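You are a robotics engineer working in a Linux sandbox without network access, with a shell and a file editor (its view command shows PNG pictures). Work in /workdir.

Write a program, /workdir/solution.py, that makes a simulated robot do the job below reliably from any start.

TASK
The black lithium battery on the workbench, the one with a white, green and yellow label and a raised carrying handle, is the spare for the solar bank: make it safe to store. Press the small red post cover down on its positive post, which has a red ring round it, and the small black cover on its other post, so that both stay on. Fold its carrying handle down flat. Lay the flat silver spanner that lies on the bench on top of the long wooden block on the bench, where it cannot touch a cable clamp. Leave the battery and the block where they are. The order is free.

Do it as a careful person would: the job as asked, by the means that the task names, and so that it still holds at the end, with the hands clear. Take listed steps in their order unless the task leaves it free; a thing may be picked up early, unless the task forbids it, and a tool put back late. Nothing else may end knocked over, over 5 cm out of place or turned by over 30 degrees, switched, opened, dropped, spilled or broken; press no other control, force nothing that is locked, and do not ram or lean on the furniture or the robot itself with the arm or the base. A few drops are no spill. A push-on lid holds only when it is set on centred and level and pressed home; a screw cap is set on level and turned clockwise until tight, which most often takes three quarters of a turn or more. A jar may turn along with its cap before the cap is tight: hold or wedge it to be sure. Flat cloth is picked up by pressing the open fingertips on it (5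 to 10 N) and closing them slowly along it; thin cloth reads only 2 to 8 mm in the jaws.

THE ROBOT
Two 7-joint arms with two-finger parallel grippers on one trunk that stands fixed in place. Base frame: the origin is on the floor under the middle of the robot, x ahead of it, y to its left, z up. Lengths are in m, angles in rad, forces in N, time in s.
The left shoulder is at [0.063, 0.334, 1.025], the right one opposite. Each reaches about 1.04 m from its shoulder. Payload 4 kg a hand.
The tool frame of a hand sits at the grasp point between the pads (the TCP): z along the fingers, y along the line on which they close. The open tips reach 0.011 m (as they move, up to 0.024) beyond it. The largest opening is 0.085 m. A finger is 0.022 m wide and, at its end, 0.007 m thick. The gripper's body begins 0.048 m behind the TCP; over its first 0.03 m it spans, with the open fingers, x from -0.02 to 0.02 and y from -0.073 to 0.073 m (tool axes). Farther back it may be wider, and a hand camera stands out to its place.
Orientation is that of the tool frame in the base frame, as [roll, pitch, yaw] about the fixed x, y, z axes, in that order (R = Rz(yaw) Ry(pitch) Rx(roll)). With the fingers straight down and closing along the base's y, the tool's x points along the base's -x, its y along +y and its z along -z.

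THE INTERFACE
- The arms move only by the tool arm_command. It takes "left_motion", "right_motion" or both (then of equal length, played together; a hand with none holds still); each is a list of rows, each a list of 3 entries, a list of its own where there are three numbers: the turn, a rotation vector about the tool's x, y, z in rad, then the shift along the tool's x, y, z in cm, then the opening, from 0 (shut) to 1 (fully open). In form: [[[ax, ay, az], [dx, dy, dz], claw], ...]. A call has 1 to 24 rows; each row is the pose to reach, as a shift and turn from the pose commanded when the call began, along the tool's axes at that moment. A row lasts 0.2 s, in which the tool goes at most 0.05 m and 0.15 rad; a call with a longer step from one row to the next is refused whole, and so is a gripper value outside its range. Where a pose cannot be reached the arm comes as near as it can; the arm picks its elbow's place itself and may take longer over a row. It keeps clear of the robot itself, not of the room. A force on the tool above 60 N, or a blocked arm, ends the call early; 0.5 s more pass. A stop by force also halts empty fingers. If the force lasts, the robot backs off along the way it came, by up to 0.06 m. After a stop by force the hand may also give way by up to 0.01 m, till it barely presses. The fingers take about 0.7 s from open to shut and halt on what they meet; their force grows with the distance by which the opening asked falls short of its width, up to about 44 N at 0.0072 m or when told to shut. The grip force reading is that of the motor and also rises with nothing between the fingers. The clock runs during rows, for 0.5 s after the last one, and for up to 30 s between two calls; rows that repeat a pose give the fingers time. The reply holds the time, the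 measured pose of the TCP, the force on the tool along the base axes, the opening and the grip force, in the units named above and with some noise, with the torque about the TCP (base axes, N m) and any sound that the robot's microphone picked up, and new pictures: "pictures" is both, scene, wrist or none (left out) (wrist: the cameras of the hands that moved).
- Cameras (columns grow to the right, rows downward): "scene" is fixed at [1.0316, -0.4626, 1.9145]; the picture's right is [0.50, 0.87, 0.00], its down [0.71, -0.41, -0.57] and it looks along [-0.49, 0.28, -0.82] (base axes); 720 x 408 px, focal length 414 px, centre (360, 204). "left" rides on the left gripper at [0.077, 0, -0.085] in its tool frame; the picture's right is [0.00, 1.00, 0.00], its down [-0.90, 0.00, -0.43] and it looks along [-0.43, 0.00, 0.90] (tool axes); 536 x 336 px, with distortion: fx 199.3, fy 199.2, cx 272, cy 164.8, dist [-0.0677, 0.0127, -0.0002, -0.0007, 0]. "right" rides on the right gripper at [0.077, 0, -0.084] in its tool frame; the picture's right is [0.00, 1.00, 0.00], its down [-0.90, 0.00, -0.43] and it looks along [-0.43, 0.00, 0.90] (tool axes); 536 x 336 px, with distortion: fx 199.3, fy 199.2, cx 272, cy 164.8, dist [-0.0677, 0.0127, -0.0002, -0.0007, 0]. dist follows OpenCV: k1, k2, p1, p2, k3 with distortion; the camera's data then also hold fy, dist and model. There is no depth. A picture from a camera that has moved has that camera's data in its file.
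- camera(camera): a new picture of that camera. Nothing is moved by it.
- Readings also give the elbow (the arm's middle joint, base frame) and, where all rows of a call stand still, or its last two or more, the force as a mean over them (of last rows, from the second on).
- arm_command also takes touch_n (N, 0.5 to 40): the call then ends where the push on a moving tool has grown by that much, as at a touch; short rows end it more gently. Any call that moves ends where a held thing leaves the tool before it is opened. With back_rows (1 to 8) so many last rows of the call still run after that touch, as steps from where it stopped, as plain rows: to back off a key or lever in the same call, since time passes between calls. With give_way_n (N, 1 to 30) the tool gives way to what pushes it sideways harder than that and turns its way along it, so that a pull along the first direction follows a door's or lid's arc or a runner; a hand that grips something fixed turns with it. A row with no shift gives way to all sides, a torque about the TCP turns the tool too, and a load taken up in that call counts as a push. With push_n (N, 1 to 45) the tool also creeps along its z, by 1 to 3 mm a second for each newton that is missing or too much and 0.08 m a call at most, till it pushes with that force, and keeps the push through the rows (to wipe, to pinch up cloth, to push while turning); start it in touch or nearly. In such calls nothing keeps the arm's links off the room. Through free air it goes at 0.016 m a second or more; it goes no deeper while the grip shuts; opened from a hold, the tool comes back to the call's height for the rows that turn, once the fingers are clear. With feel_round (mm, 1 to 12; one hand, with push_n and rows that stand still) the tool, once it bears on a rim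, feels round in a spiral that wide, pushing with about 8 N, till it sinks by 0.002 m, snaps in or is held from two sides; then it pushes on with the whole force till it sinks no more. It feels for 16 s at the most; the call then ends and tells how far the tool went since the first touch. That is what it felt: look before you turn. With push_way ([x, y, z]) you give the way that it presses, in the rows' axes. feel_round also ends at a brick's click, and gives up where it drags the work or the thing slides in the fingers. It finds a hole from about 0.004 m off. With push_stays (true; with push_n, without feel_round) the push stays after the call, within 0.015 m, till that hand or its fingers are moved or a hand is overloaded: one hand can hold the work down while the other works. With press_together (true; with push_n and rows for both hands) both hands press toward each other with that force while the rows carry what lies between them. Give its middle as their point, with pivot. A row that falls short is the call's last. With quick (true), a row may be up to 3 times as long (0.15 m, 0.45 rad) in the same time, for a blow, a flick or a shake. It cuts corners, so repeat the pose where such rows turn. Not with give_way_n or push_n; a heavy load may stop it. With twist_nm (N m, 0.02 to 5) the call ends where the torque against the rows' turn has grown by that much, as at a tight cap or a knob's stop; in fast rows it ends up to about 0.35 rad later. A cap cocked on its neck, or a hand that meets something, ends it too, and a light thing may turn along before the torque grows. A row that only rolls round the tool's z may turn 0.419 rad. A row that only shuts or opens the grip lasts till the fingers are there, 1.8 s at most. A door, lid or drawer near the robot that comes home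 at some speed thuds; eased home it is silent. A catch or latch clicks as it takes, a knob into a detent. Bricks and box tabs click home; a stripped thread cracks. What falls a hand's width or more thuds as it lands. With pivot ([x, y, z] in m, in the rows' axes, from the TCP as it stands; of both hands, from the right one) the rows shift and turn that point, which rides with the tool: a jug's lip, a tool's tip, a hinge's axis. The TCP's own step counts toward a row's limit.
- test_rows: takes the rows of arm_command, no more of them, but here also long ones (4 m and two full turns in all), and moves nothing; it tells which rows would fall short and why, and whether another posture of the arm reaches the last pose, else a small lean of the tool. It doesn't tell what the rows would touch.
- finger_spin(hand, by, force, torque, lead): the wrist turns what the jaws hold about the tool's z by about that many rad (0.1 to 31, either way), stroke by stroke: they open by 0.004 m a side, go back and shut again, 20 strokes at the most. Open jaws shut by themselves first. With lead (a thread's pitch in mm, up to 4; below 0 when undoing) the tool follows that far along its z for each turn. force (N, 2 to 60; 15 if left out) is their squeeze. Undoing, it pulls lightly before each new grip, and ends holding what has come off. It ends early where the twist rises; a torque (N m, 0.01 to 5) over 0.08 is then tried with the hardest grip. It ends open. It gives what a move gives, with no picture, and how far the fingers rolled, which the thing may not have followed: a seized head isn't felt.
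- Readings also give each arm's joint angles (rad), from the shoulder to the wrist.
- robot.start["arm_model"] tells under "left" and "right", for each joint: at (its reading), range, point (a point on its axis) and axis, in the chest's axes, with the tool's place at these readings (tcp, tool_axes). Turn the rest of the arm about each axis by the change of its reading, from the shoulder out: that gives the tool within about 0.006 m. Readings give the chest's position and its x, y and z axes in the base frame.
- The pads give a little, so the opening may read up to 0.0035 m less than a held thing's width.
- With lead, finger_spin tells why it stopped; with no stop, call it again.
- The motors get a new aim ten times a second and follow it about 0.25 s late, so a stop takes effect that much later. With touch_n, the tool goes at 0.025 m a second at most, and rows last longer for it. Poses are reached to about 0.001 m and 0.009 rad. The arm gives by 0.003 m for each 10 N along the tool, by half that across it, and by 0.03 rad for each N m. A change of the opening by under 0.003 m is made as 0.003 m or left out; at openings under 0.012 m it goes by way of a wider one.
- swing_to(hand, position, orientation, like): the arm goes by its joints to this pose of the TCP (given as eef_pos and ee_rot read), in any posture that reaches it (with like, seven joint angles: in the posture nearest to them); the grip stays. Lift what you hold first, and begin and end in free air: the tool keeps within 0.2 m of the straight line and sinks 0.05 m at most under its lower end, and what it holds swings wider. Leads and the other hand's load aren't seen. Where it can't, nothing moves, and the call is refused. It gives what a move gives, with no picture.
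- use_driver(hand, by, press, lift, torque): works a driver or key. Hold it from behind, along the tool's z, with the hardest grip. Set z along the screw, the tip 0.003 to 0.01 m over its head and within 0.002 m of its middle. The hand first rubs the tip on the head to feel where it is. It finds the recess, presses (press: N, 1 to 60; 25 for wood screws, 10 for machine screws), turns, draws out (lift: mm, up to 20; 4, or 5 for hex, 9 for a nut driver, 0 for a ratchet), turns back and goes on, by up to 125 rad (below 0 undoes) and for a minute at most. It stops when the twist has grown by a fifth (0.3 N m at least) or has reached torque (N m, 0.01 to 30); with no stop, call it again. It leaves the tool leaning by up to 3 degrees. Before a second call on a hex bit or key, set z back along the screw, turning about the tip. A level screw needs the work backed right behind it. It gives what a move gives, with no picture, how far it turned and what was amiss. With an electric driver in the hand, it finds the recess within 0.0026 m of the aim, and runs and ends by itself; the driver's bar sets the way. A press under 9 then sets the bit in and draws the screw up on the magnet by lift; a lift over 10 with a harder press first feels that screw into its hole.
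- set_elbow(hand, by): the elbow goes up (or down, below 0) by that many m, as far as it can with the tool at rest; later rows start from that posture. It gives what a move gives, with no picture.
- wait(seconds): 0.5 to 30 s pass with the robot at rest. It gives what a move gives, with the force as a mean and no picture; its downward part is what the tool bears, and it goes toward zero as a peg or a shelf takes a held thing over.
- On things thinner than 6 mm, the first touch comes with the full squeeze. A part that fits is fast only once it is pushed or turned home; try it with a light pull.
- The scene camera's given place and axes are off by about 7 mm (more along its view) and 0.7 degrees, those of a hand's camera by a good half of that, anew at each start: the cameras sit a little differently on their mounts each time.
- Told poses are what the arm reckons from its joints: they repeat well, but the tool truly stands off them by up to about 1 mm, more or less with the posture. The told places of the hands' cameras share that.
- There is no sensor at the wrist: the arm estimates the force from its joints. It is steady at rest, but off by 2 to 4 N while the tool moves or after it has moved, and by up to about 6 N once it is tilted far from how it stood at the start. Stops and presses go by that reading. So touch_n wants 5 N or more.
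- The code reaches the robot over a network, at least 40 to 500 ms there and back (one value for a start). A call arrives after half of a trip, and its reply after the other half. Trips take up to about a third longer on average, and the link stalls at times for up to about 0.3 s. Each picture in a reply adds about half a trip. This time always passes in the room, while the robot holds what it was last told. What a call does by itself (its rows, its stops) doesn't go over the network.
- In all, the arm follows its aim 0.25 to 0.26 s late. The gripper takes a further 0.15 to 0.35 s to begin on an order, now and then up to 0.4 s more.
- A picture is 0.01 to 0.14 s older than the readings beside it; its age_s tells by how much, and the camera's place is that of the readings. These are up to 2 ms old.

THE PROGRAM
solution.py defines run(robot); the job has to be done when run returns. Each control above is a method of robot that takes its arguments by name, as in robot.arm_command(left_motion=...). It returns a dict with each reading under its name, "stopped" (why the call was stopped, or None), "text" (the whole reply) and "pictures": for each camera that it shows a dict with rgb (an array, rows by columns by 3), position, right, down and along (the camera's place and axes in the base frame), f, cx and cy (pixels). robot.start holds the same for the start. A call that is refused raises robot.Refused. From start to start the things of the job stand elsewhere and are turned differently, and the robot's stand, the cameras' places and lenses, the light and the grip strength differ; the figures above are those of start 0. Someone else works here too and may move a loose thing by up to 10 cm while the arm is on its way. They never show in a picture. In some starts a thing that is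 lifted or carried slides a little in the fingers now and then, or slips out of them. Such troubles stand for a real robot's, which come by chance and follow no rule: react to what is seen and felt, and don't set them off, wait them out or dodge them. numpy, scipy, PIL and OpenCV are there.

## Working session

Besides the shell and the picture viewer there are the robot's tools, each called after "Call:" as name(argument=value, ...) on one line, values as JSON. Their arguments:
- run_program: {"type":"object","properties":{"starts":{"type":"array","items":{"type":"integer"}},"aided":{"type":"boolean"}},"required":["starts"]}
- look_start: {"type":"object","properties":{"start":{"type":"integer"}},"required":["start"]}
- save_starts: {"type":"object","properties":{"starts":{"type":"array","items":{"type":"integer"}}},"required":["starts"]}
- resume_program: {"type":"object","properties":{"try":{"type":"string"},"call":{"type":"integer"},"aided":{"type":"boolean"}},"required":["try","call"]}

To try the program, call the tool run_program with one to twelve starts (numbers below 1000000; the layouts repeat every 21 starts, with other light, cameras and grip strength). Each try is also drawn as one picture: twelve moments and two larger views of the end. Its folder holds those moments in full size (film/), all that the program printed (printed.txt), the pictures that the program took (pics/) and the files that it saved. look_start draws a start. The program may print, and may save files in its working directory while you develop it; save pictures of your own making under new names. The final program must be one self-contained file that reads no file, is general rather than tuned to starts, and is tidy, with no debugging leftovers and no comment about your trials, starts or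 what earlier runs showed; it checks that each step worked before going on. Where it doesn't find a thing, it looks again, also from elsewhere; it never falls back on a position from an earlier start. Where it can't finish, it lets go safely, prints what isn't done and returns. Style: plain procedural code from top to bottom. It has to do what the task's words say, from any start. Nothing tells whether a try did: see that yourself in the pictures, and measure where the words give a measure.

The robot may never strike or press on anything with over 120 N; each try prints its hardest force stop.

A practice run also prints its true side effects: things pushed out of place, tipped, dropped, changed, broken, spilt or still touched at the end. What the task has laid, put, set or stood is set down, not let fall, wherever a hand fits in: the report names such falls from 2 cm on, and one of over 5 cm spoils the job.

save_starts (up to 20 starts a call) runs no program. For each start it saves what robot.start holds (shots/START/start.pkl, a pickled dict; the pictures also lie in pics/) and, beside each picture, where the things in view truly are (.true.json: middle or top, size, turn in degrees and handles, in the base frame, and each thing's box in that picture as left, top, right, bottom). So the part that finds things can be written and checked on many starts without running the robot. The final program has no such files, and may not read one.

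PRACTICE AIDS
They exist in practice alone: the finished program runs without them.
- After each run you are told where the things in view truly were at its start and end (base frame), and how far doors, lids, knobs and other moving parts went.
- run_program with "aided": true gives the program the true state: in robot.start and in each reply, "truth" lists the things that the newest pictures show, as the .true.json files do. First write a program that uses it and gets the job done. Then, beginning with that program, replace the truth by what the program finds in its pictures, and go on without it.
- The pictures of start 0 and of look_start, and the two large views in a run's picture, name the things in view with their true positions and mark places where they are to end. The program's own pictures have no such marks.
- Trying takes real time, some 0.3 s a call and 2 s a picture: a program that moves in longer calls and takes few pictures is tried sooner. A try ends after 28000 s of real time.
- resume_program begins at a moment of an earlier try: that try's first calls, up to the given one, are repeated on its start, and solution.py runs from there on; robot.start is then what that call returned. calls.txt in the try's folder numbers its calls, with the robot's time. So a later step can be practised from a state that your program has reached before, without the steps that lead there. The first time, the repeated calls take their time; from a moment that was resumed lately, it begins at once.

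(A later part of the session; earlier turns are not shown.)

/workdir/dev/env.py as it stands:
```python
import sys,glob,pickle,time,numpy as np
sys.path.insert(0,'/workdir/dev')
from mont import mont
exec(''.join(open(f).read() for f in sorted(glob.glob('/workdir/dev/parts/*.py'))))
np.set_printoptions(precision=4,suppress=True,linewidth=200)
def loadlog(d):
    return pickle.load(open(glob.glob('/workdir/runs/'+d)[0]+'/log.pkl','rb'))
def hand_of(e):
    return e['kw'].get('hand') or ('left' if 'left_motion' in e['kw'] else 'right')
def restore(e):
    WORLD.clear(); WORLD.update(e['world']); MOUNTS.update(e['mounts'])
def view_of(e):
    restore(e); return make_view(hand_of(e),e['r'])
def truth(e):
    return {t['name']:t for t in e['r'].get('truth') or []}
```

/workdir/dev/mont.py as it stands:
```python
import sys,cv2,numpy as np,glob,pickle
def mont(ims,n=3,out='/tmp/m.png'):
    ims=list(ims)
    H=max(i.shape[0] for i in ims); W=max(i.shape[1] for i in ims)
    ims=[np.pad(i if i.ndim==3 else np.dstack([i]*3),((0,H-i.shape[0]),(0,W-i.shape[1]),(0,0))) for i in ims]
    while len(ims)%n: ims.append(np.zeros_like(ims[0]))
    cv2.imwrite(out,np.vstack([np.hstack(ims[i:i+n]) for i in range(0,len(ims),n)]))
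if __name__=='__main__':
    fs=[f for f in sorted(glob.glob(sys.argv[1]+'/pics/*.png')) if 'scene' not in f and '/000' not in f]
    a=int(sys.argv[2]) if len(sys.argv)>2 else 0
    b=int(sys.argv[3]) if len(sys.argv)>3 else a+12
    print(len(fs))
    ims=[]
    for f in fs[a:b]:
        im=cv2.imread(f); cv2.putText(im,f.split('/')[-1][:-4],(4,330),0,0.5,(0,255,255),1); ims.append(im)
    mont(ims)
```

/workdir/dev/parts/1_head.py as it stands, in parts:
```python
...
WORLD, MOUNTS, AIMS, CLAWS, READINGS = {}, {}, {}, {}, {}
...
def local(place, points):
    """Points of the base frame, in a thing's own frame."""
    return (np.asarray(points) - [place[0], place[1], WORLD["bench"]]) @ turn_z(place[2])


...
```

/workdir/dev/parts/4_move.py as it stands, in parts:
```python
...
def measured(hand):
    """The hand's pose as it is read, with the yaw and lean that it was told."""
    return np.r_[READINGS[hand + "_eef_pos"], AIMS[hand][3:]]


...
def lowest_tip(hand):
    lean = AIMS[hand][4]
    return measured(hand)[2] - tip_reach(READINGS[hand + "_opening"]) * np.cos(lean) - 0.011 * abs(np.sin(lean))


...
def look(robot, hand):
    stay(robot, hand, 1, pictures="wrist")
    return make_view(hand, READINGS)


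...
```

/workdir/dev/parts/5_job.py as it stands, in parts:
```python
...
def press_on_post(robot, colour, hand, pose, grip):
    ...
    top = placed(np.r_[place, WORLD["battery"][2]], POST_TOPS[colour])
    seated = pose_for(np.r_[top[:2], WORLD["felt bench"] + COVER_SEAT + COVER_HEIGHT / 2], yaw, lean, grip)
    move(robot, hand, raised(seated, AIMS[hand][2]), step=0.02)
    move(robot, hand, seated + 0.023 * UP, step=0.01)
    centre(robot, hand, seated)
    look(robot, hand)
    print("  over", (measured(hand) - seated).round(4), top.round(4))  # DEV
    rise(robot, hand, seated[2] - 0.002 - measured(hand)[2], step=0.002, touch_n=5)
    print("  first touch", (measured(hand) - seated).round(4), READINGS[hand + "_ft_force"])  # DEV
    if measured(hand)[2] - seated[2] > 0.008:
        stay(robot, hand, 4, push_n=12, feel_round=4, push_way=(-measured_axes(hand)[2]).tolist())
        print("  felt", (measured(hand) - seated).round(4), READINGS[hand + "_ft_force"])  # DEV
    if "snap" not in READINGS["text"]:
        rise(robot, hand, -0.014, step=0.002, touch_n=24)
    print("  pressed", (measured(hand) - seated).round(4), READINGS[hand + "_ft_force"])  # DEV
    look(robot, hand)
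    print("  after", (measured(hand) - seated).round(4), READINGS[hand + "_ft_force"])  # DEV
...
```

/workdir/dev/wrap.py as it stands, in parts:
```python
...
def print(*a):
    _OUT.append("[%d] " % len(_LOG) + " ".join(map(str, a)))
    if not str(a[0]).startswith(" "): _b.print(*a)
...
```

```bash
cd /workdir/dev && cat > t12.py <<'EOF'
from env import *
ims=[]
for d in ('010_start22','010_start32','010_start39','010_start24'):
    L=loadlog(d)['log']
    for i in range(33,42):
        e=L[i]; h=hand_of(e); restore(e); r=e['r']
        A=Rotation.from_euler('xyz',r[h+'_ee_rot']).as_matrix()
        if d[-2:] in ('32','24'): print(d[-2:],i,e['stack'][1],local(WORLD['battery'],r[h+'_eef_pos']+A@[0,0,0.024]),r[h+'_ft_force'],r[h+'_opening'],bool(r['stopped']),[t['now'] for k,t in truth(e).items() if 'handle' in k])
        if r.get('pictures') and i>35:
            im=(255*(r['pictures'][h]['rgb'][...,::-1]/255.)**0.7).astype(np.uint8); cv2.putText(im,d[-2:]+' '+str([t['now'] for k,t in truth(e).items() if 'handle' in k]),(4,16),0,0.6,(0,255,255),2); ims.append(im[:230])
mont(ims,2)
EOF
python3 t12.py; for s in 22 32 39 24; do grep -A1 "handle \[" ../runs/010_start$s/out.txt | head -4; done
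```

```text
32 33 stay [ 0.0197 -0.0008  0.2856] [1.0, -0.1, -0.5] 0.0 False [90.0]
32 34 stay [ 0.0197 -0.0008  0.2859] [1.3, -0.1, -0.3] 0.0 False [90.0]
32 35 move [ 0.0191 -0.      0.2256] [0.7, 0.2, -1.6] 0.0 False [90.0]
32 36 move [-0.0409  0.0009  0.219 ] [1.7, -0.1, 0.3] 0.0 True [28.3]
32 37 rise [-0.0412  0.0003  0.1945] [1.7, -1.0, 0.6] 0.0 True [28.3]
32 38 move [-0.0413  0.0007  0.2869] [-0.4, -1.4, 0.2] 0.0 False [28.3]
32 39 stay [-0.0412  0.0007  0.2868] [-0.1, -1.2, -0.1] 0.0 False [28.3]
32 40 move [0.0838 0.0295 0.2853] [2.2, 0.7, 0.2] 0.0 False [28.3]
32 41 stay [0.0835 0.0297 0.2854] [1.8, 0.8, 0.4] 0.0 False [28.3]
24 33 stay [0.0195 0.0004 0.2854] [0.1, 1.7, -0.9] 0.0 False [90.0]
24 34 stay [0.0194 0.0003 0.2854] [0.1, 1.8, -0.9] 0.0 False [90.0]
24 35 move [0.0212 0.001  0.226 ] [0.9, 2.7, 1.4] 0.0 False [90.0]
24 36 move [-0.0616  0.0012  0.2265] [-0.9, 0.7, 0.5] 0.0 False [32.9]
24 37 rise [-0.0621  0.0007  0.198 ] [0.1, 1.4, 7.0] 0.0 False [-0.0]
24 38 move [-0.0539 -0.0014  0.2825] [1.9, 1.4, -0.8] 0.0 False [-0.0]
24 39 stay [-0.054  -0.0016  0.2821] [1.5, 1.2, -1.2] 0.0 False [-0.0]
24 40 move [ 0.0909 -0.0001  0.2861] [1.6, 0.6, 0.3] 0.0 False [-0.0]
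24 41 stay [0.0907 0.     0.2863] [2.0, 0.3, 0.2] 0.0 False [-0.0]
[42]   handle [-0.18  0.17  0.3  -0.1  -0.57 -0.61 -1.43 -0.73 -0.99 -0.82 -0.67  0.01
 -0.21 -0.1   0.04  0.4   0.14 -0.31 -0.03 -0.07  0.1   0.02 -0.06  0.08]
--
[52]   handle [-0.02 -0.18 -0.69 -1.26 -1.43 -1.5  -0.6  -0.86 -0.89 -0.77 -0.65 -0.21
[42]   handle [ 0.62  0.1   0.01 -0.09  0.25 -0.03 -0.63 -0.68 -0.28 -0.74 -0.36 -0.4
 -0.7  -0.68  0.19  0.33  0.37 -0.19 -0.35 -0.14 -0.17 -0.09 -0.07 -0.04]
[42]   handle [ 0.62  0.7   0.6   0.36 -0.19 -0.17  0.36  0.02 -0.44 -0.31 -0.35 -0.07
 -0.18  0.23  0.26  0.3  -0.43 -0.27 -0.1  -0.14 -0.09 -0.06 -0.01  0.01]
[42]   handle [-0.01  0.28 -0.13 -0.62 -0.76 -0.61  0.07 -0.19 -0.13 -0.05 -0.04 -0.05
  0.09  0.22  0.07 -0.05  0.04 -0.08  0.12 -0.08 -0.06 -0.11  0.01 -0.03]
```

View /tmp/m.png

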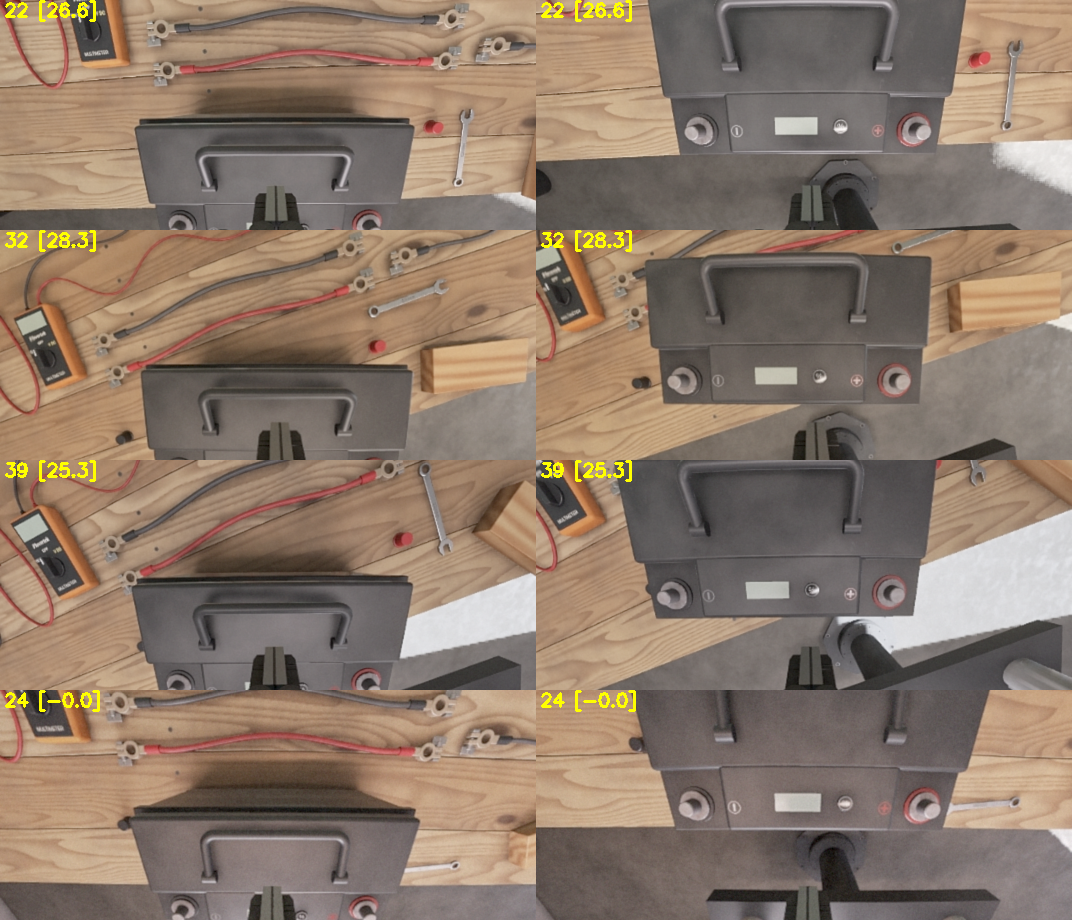

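```bash
cd /workdir/dev && cat > t13.py <<'EOF'
from env import *
# in-hand pose of carried things from the truth, call by call
for d in sys.argv[1:]:
    L=loadlog(d)['log']; last=None
    for i,e in enumerate(L):
        if e['call']!='arm_command': continue
        h=hand_of(e); r=e['r']; o=r[h+'_opening']
        if e['kw'][h+'_motion'][-1][2]!=0 or ('left the tool' not in str(r['stopped']) and o<0.005 and last is None): last=None; continue
        A=Rotation.from_euler('xyz',r[h+'_ee_rot']).as_matrix()
        best=None
        for k,t in truth(e).items():
            if 'cover' in k or k=='spanner':
                l=(np.array(t['centre'])-r[h+'_eef_pos'])@A
                if best is None or np.linalg.norm(l)<np.linalg.norm(best[1]): best=(k,l,t)
        if best is None: continue
        k,l,t=best
        cur=np.r_[l*1000,t['tilt']/2]
        if last is None or abs(cur-last).max()>1.6:
            print(d[-2:],i,k[:5],e['stack'][1][:6],e['stack'][2][:8],np.round(l*1000,1),'tilt',t['tilt'],'open',o,'F',r[h+'_finger_force'],'z',r[h+'_eef_pos'][2],'obj',t['centre'],'t',r['time_s'],'LEFT' if 'left the tool' in str(r['stopped']) else '')
            last=cur
        if o<0.005: last=None
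EOF
python3 t13.py 010_start23 010_start30 010_start39 010_start38 010_start32| cut -c1-200; python3 - <<'EOF'
from env import *
ims=[]
for d,idx in (('010_start23',(58,62,64,67,72)),('010_start30',(95,98,100,104,107)),('010_start39',(55,58,60,64,67))):
    L=loadlog(d)['log']
    for i in range(idx[0],idx[-1]+3):
        e=L[i]; h=hand_of(e)
        if e['r'].get('pictures'):
            im=e['r']['pictures'][h]['rgb'][:,100:440,::-1].copy(); cv2.putText(im,d[-2:]+' %d'%i,(4,16),0,0.6,(0,255,255),2); ims.append(im)
mont(ims,5)
EOF
```

```text
23 57 spann stay set_claw [ 0.6  0.  21.1] tilt 0 open 0.0132 F 36.5 z 0.8451 obj [0.481, -0.121, 0.824] t 134.9 
23 68 spann move lay_on_b [-0.6 -3.5 49.6] tilt 0 open 0.0 F 29.9 z 0.9106 obj [0.629, -0.331, 0.861] t 151.1 LEFT
23 118 red p stay set_claw [-2.4 -0.2 16.1] tilt 0 open 0.024 F 36.9 z 0.8481 obj [0.59, -0.12, 0.832] t 251.7 
23 150 black stay set_claw [-2.1  0.9 16.4] tilt 0 open 0.0252 F 37.1 z 0.8484 obj [0.58, 0.449, 0.832] t 311.6 
23 160 black rise press_on [-1.2  0.3 16.5] tilt 6 open 0.024 F 36.4 z 1.0265 obj [0.503, 0.279, 1.01] t 326.7 
23 161 black rise press_on [-0.4  0.1 15.9] tilt 2 open 0.024 F 36.4 z 1.0239 obj [0.504, 0.279, 1.008] t 329.0 
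30 54 spann stay set_claw [-0.8  0.  21. ] tilt 0 open 0.0129 F 42.1 z 0.845 obj [0.442, -0.134, 0.824] t 138.8 
30 56 spann move <genexpr [-0.7 -1.1 98.8] tilt 0 open 0.0 F 33.7 z 0.9218 obj [0.443, -0.134, 0.823] t 141.5 LEFT
30 94 spann stay set_claw [ 0.3  0.2 21. ] tilt 0 open 0.0129 F 41.7 z 0.845 obj [0.462, -0.189, 0.824] t 214.9 
30 101 spann move <genexpr [  6.1 -63.9 149.2] tilt 180 open 0.0 F 33.4 z 0.9722 obj [0.641, -0.425, 0.823] t 228.0 LEFT
30 157 red p stay set_claw [-3.6 -0.5 15.5] tilt 0 open 0.0255 F 42.1 z 0.8475 obj [0.539, -0.021, 0.832] t 354.3 
30 186 black stay set_claw [-3.  -0.5 16.9] tilt 0 open 0.0255 F 42.2 z 0.8483 obj [0.531, 0.549, 0.832] t 429.7 
39 54 spann stay set_claw [ 1.7 -0.6 20.9] tilt 0 open 0.013 F 32.2 z 0.8449 obj [0.668, -0.198, 0.824] t 134.9 
39 61 spann move <genexpr [ 3.8 -3.6 80.3] tilt 0 open 0.0 F 24.1 z 0.9413 obj [0.561, -0.36, 0.861] t 145.6 LEFT
39 140 red p stay set_claw [-1.4 -0.6 15.6] tilt 0 open 0.0241 F 32.2 z 0.8476 obj [0.64, -0.121, 0.832] t 307.5 
39 178 black stay set_claw [-2.1  1.  15.1] tilt 0 open 0.0252 F 31.8 z 0.8471 obj [0.63, 0.448, 0.832] t 382.0 
38 54 spann stay set_claw [-0.8  1.2 22.7] tilt 0 open 0.0131 F 40.7 z 0.8467 obj [0.385, 0.028, 0.824] t 134.2 
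38 57 spann move <genexpr [ 22.7 -28.1 141.7] tilt 0 open 0.0 F 32.9 z 0.9646 obj [0.412, -0.044, 0.823] t 138.2 LEFT
38 85 spann stay set_claw [ 1.2  0.2 23.1] tilt 0 open 0.0128 F 40.9 z 0.8471 obj [0.412, -0.043, 0.824] t 194.0 
38 87 spann move <genexpr [  3.6  -1.  101.1] tilt 0 open 0.0 F 32.9 z 0.9241 obj [0.412, -0.04, 0.823] t 196.4 LEFT
38 106 spann stay set_claw [ 0.4  0.6 22.7] tilt 0 open 0.0131 F 40.6 z 0.8467 obj [0.412, -0.041, 0.824] t 232.4 
38 109 spann move <genexpr [ 2.7  1.3 23.1] tilt 0 open 0.0128 F 41.0 z 1.0661 obj [0.522, -0.355, 1.043] t 238.7 
38 134 red p stay set_claw [-3.3 -0.4 21.9] tilt 0 open 0.0243 F 40.5 z 0.8509 obj [0.49, 0.129, 0.832] t 287.9 
38 164 black stay set_claw [-2.9 -0.4 15.3] tilt 0 open 0.0256 F 41.2 z 0.8473 obj [0.48, 0.699, 0.832] t 350.1 
38 167 black move <genexpr [ -9.4 -63.3  62.3] tilt 0 open 0.0 F 33.6 z 1.0843 obj [0.436, 0.336, 1.022] t 356.6 LEFT
32 54 spann stay set_claw [ 2.3  0.4 22.1] tilt 0 open 0.0128 F 39.5 z 0.8451 obj [0.711, -0.311, 0.823] t 128.3 
32 82 red p stay set_claw [ 0.1  0.1 19.1] tilt 0 open 0.0253 F 39.0 z 0.8503 obj [0.64, -0.221, 0.832] t 177.2 
32 113 black stay set_claw [-1.8  0.5 15.8] tilt 0 open 0.0256 F 38.5 z 0.8478 obj [0.63, 0.35, 0.832] t 233.6 
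```

View /tmp/m.png

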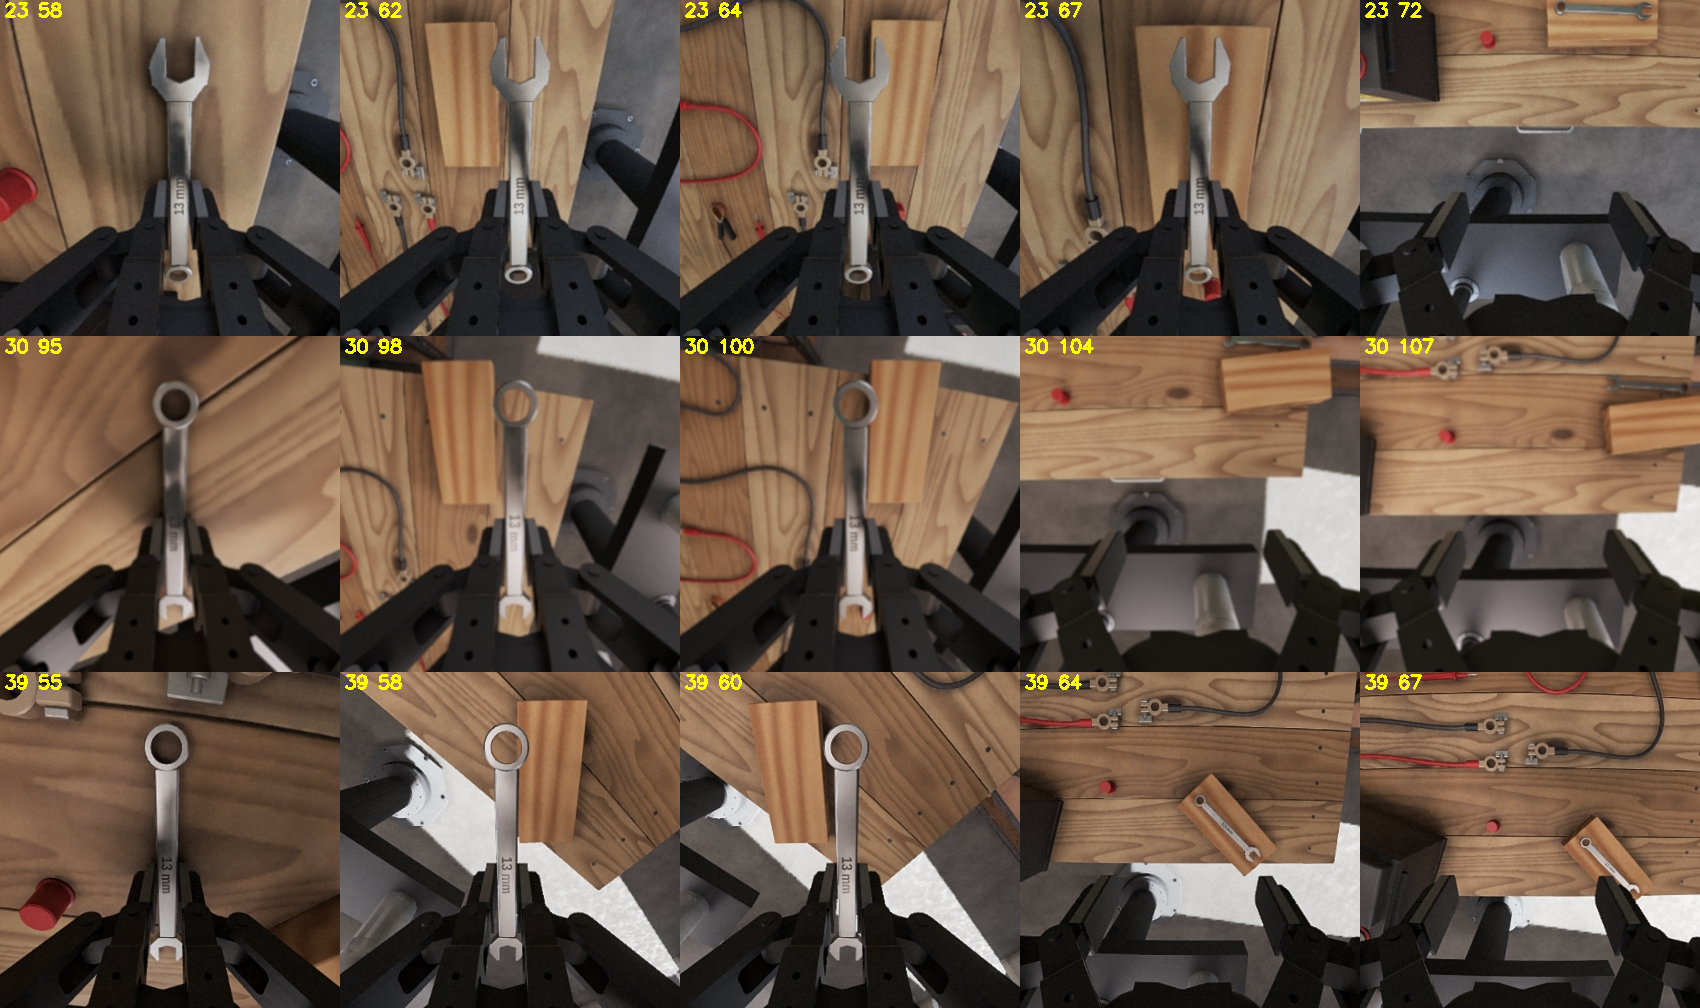

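```bash
cd /workdir/dev; wc -l parts/*; cat parts/1_head.py parts/2_cam.py
```

```text
   89 parts/1_head.py
  175 parts/2_cam.py
  300 parts/3_find.py
  221 parts/4_move.py
  239 parts/5_job.py
 1024 total
"""Makes the spare battery safe to store: handle flat, spanner on the block, both post covers on.

A place is (x, y, yaw) on the bench, and heights count from the bench top.
A pose of a hand is (x, y, z, yaw, lean): at yaw 0 its camera is on the far side,
and a positive lean points the fingers toward the camera's side.
"""
import cv2
import numpy as np
from scipy.optimize import minimize
from scipy.spatial.transform import Rotation

# The things, each in its own frame.
BATTERY_SIZE = np.array([0.174, 0.342, 0.190])
POST_TOPS = {"red": np.array([0.056, 0.129, 0.193]), "black": np.array([0.056, -0.129, 0.193])}
DISPLAY_MIDDLE, DISPLAY_SIZE = np.array([0.049, -0.012, 0.190]), (0.019, 0.048)
HANDLE_PIVOT, HANDLE_LENGTH, HANDLE_SPAN, HANDLE_RADIUS = np.array([-0.012, 0, 0.196]), 0.052, 0.15, 0.006
COVER_RADIUS, COVER_HEIGHT, COVER_SEAT = 0.013, 0.024, 0.176
SPANNER_LENGTH, SPANNER_WIDTH, SPANNER_HEIGHT = 0.173, 0.013, 0.006
BLOCK_SIZE = np.array([0.200, 0.089, 0.038])
WORK_MIDDLE, WORK_SIZE = (0.55, 0.0), (0.7, 1.8)

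# The robot. Its hand is modelled by balls (x, y, z, radius) in the tool frame.
SIDES = {"left": 1, "right": -1}
SHOULDERS = {hand: np.array([0.063, side * 0.334, 1.025]) for hand, side in SIDES.items()}
ARM_SPAN, WRIST_TO_TCP, WRIST_TURN = 0.715, 0.31, 2.4
FINGER_BALLS = np.array([[0, side * y, z, r] for side in (-1, 1) for y, z, r in ((0.026, 0.012, 0.013), (0.034, -0.02, 0.016))])
BODY_BALLS = np.array([[0, -0.052, -0.06, 0.02], [0, 0.052, -0.06, 0.02], [0, 0, -0.09, 0.04], [-0.03, 0, -0.085, 0.027],
                       [0, 0, -0.13, 0.042], [0, 0, -0.18, 0.043], [0, 0, -0.23, 0.046], [0.072, 0, -0.095, 0.026],
                       [0.055, -0.03, -0.15, 0.022], [0.055, 0.03, -0.15, 0.022]])
SPANNER_BALLS = np.array([[x, 0, 0.02, 0.015] for x in (-0.075, -0.04, 0.04, 0.075)])
UP = np.array([0, 0, 1.0, 0, 0])

# What is known so far: places of things, errors of the camera mounts, and what each hand was last told and felt.
WORLD, MOUNTS, AIMS, CLAWS, READINGS = {}, {}, {}, {}, {}


# ---------------------------------------------------------------- geometry

def turn_z(angle):
    c, s = np.cos(angle), np.sin(angle)
    return np.array([[c, -s, 0], [s, c, 0], [0, 0, 1.0]])


def wrapped(angle, period=2 * np.pi):
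    return (angle + period / 2) % period - period / 2


def placed(place, points):
    """Points of a thing's own frame, in the base frame."""
    return np.asarray(points) @ turn_z(place[2]).T + [place[0], place[1], WORLD["bench"]]


def local(place, points):
    """Points of the base frame, in a thing's own frame."""
    return (np.asarray(points) - [place[0], place[1], WORLD["bench"]]) @ turn_z(place[2])


def grid(middle, size, step, z):
    x, y = (middle[k] - size[k] / 2 + step * np.arange(round(size[k] / step) + 1) for k in (0, 1))
    return np.stack(np.broadcast_arrays(x[:, None], y[None, :], z), -1)


def circle(middle, radius, count):
    """Points on a level circle and the outward direction at each."""
    angles = np.arange(count) * 2 * np.pi / count
    outward = np.column_stack([np.cos(angles), np.sin(angles), np.zeros(count)])
    return middle + radius * outward, outward


def rectangle(middle, size, spacing):
    """Points on a level rectangle and the outward direction at each."""
    points, outward = [], []
    for axis, other in ((0, 1), (1, 0)):
        for way in (np.eye(3)[axis], -np.eye(3)[axis]):
            for share in np.linspace(-0.42, 0.42, max(3, int(size[other] / spacing))):
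                points.append(middle + way * size[axis] / 2 + share * size[other] * np.eye(3)[other])
                outward.append(way)
    return np.array(points), np.array(outward)


def climb(score, guess, steps):
    """The best values near a guess, and their score."""
    guess, steps = np.array(guess, float), np.array(steps, float)
    simplex = np.vstack([np.zeros(len(guess)), np.eye(len(guess))])
    best = minimize(lambda x: -score(guess + x * steps), simplex[0], method="Nelder-Mead",
                    options={"initial_simplex": simplex, "xatol": 0.02, "fatol": 1e-4, "maxfev": 250})
    return guess + best.x * steps, -best.fun


# ---------------------------------------------------------------- the hand cameras

def blur(image, sigma):
    return cv2.GaussianBlur(image, (0, 0), sigma)


def tip_reach(opening):
    """How far the fingertips stand beyond the TCP."""
    return 0.0243 - 2.45 * (opening - 0.012) ** 2


def make_view(hand, reply):
    """A hand's picture with its camera's data. Its channels are log brightness, warmth (R/B) and redness (RB/GG)."""
    view = dict(reply["pictures"][hand], hand=hand, slack=np.zeros(6), tcp=np.array(reply[hand + "_eef_pos"], float),
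                tool=Rotation.from_euler("xyz", reply[hand + "_ee_rot"]).as_matrix())
    view["told"] = Rotation.from_matrix(np.column_stack([view[key] for key in ("right", "down", "along")])).as_matrix()
    view["K"] = np.array([[view["f"], 0, view["cx"]], [0, view.get("fy", view["f"]), view["cy"]], [0, 0, 1.0]])
    view["dist"] = np.array(view.get("dist", np.zeros(5)), float)
    log = np.log(blur(view["rgb"].astype(np.float32), 0.6) + 10)
    view["channels"] = np.dstack([log.mean(2), log[..., 0] - log[..., 2], log[..., 0] + log[..., 2] - 2 * log[..., 1]])
    view["free"] = free_pixels(view, reply[hand + "_opening"])
    return view


def camera_pose(view):
    error = MOUNTS[view["hand"]] + view["slack"]
    return view["position"] + view["told"] @ error[:3], view["told"] @ cv2.Rodrigues(error[3:])[0]


def project(view, points):
    origin, axes = camera_pose(view)
    seen = (np.asarray(points, float) - origin) @ axes
    depth = np.maximum(seen[..., 2], 1e-3)
    x, y = np.clip(seen[..., 0] / depth, -3, 3), np.clip(seen[..., 1] / depth, -3, 3)
    k1, k2, p1, p2, k3 = view["dist"]
    r2 = x * x + y * y
    gain = 1 + r2 * (k1 + r2 * (k2 + r2 * k3))
    u = x * gain + 2 * p1 * x * y + p2 * (r2 + 2 * x * x)
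    v = y * gain + p1 * (r2 + 2 * y * y) + 2 * p2 * x * y
    return np.stack([u, v], -1) * np.diag(view["K"])[:2] + view["K"][:2, 2] - 0.5


def lens_rays(view, pixels):
    flat = cv2.undistortPointsIter(pixels.reshape(-1, 1, 2) + 0.5, view["K"], view["dist"], None, None,
                                   (cv2.TERM_CRITERIA_COUNT, 20, 0))[:, 0]
    return np.column_stack([flat, np.ones(len(flat))])


def free_pixels(view, opening):
    """The part of the picture that the hand's own fingers leave free."""
    half, tip = opening / 2, tip_reach(opening) + 0.002
    mask = np.full(view["rgb"].shape[:2], 255, np.uint8)
    for side in (-1, 1):
        finger = [(x, side * y, z) for x in (-0.013, 0.013) for y in (half - 0.002, half + 0.016) for z in (tip, tip - 0.05)]
        links = [(x, side * y, z) for x in (-0.021, 0.021)
                 for y, z in ((half - 0.002, tip - 0.04), (half + 0.034, tip - 0.035), (0.078, -0.075), (0, -0.075))]
        for part in (finger, links):
            hide(view, mask, part)
    mask[int(project(view, view["tcp"] + view["tool"] @ [0, 0, -0.045])[1]):] = 0
    return mask


def hide(view, mask, corners):
    outline = project(view, view["tcp"] + np.array(corners) @ view["tool"].T)
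    cv2.fillConvexPoly(mask, cv2.convexHull(np.round(outline).astype(np.int32)), 0)


def read(view, points):
    """The channels at points in the room, and whether each point is in the free part of the picture."""
    pixels = project(view, points).astype(np.float32)
    sheet = pixels if pixels.ndim == 3 else pixels.reshape(1, -1, 2)
    values = cv2.remap(view["channels"], sheet, None, cv2.INTER_LINEAR, borderMode=cv2.BORDER_REPLICATE)
    seen = cv2.remap(view["free"], sheet, None, cv2.INTER_LINEAR) == 255
    return values.reshape(pixels.shape[:-1] + (3,)), seen.reshape(pixels.shape[:-1])


def slant(view, points):
    sight = points - camera_pose(view)[0]
    return np.linalg.norm(sight[..., :2], axis=-1) / np.maximum(-sight[..., 2], 1e-3)


# ---------------------------------------------------------------- the bench's height and the cameras' mounts, from the wood's grain

def grain(values, coarse):
    detail = blur(values[..., 0], 0.7) - blur(values[..., 0], coarse)
    return detail / (np.sqrt(blur(detail * detail, coarse)) + 0.015)


def find_bench_height(views):
    """The height at which the pictures agree best."""
    heights, agreement = np.arange(0.65, 0.95, 0.01), []
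    for z in heights:
        maps = [read(view, grid((0.65, 0), (0.7, 1.6), 0.008, z)) for view in views]
        maps = np.array([grain(values, 3) * seen for values, seen in maps])
        agreement.append((maps.sum(0) ** 2 - (maps ** 2).sum(0)).sum())
    return heights[np.argmax(agreement)]


def bare_wood(values, seen):
    warm = seen & (values[..., 1] > 0.3)
    if warm.sum() < 50:
        return warm
    return seen & (abs(values - np.median(values[warm], 0)) < [0.6, 0.28, 0.25]).all(2)


def bench_matches(views):
    """For each pair of pictures: the rays to patches of grain that both show, and how well each patch fixes each direction."""
    step, size = 0.002, (17, 17)
    points = grid((0.65, 0), (0.7, 1.7), step, WORLD["bench"])
    maps, matches = [], []
    for view in views:
        values, seen = read(view, points)
        wood = bare_wood(values, seen & (slant(view, points) < 1.1))
        maps.append((np.clip(128 + 50 * grain(values, 5) * seen, 0, 255).astype(np.uint8),
                     cv2.blur(wood.astype(np.float32), (23, 23)) > 0.96))
    for pair in zip(*np.triu_indices(len(views), 1)):
        (first, first_wood), (second, second_wood) = maps[pair[0]], maps[pair[1]]
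        corners = cv2.goodFeaturesToTrack(first, 200, 0.05, 8, mask=(first_wood & second_wood).astype(np.uint8), blockSize=11)
        if corners is None:
            continue
        tracked = cv2.calcOpticalFlowPyrLK(first, second, corners, None, winSize=size, maxLevel=2)[0]
        spots, weights = [], []
        for p, q in zip(corners[:, 0], tracked[:, 0]):
            if np.linalg.norm(p - q) < 12:
                patch, other = cv2.getRectSubPix(first, size, p), cv2.getRectSubPix(second, size, q)
                if cv2.matchTemplate(patch, other, cv2.TM_CCOEFF_NORMED)[0, 0] > 0.75:
                    slopes = np.array(np.gradient((patch.astype(float) + other) / 2)).reshape(2, -1)
                    shape = slopes @ slopes.T
                    weights.append(np.linalg.cholesky(shape / (np.trace(shape) + 1e-6) + 1e-6 * np.eye(2)).T)
                    spots.append([points[0, 0] + [step * end[1], step * end[0], 0] for end in (p, q)])
        if len(spots) >= 5:
            rays = [lens_rays(views[k], project(views[k], ends)) for k, ends in zip(pair, np.swapaxes(spots, 0, 1))]
            matches.append((pair, rays, np.array(weights)))
    return matches


def bench_points(view, rays):
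    """Where rays meet the bench, and how that changes with the camera's pose and with the bench's height."""
    origin, axes = camera_pose(view)
    sights = rays @ axes.T
    sights *= (WORLD["bench"] - origin[2]) / sights[:, 2:]
    slopes = sights[:, :2] / sights[:, 2:]
    flatten = np.concatenate([np.tile(np.eye(2), (len(rays), 1, 1)), -slopes[..., None]], 2)
    turned = np.stack([np.cross(axis, sights) for axis in axes.T], 2)
    return (origin + sights)[:, :2], np.concatenate([flatten @ axes, flatten @ turned], 2), slopes


def calibrate(views):
    """Adjusts both mounts, the bench's height and, a little, each picture's own pose till the pictures agree on the grain."""
    WORLD["bench"] = find_bench_height(views)
    spread = np.r_[np.tile([0.003] * 3 + [0.006] * 3, 2), 1.0, np.tile([0.0005] * 3 + [0.0015] * 3, len(views))]
    for tolerance in (0.002, 0.0008, 0.0004):
        matches = bench_matches(views)
        for _ in range(5):
            state = np.r_[MOUNTS["left"], MOUNTS["right"], 0, np.concatenate([view["slack"] for view in views])]
            normal, pull = np.diag(spread ** -2.0), -state / spread ** 2
            for pair, rays, weights in matches:
                miss, rates = 0, np.zeros((len(weights), 2, len(state)))
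                for sign, k, own_rays in zip((1, -1), pair, rays):
                    spots, by_pose, by_height = bench_points(views[k], own_rays)
                    for first in (0 if views[k]["hand"] == "left" else 6, 13 + 6 * k):
                        rates[..., first:first + 6] += sign * by_pose
                    rates[..., 12] += sign * by_height
                    miss = miss + sign * spots
                miss, rates = weights @ miss[..., None], weights @ rates
                weighted = (0.3 * rates / (tolerance ** 2 + (miss ** 2).sum(1, keepdims=True))).reshape(-1, len(state))
                normal += weighted.T @ rates.reshape(-1, len(state))
                pull -= weighted.T @ miss.ravel()
            state += np.linalg.solve(normal, pull)
            MOUNTS.update(left=state[:6], right=state[6:12])
            WORLD["bench"] += state[12]
            for view, slack in zip(views, state[13:].reshape(-1, 6)):
                view["slack"] = slack
```

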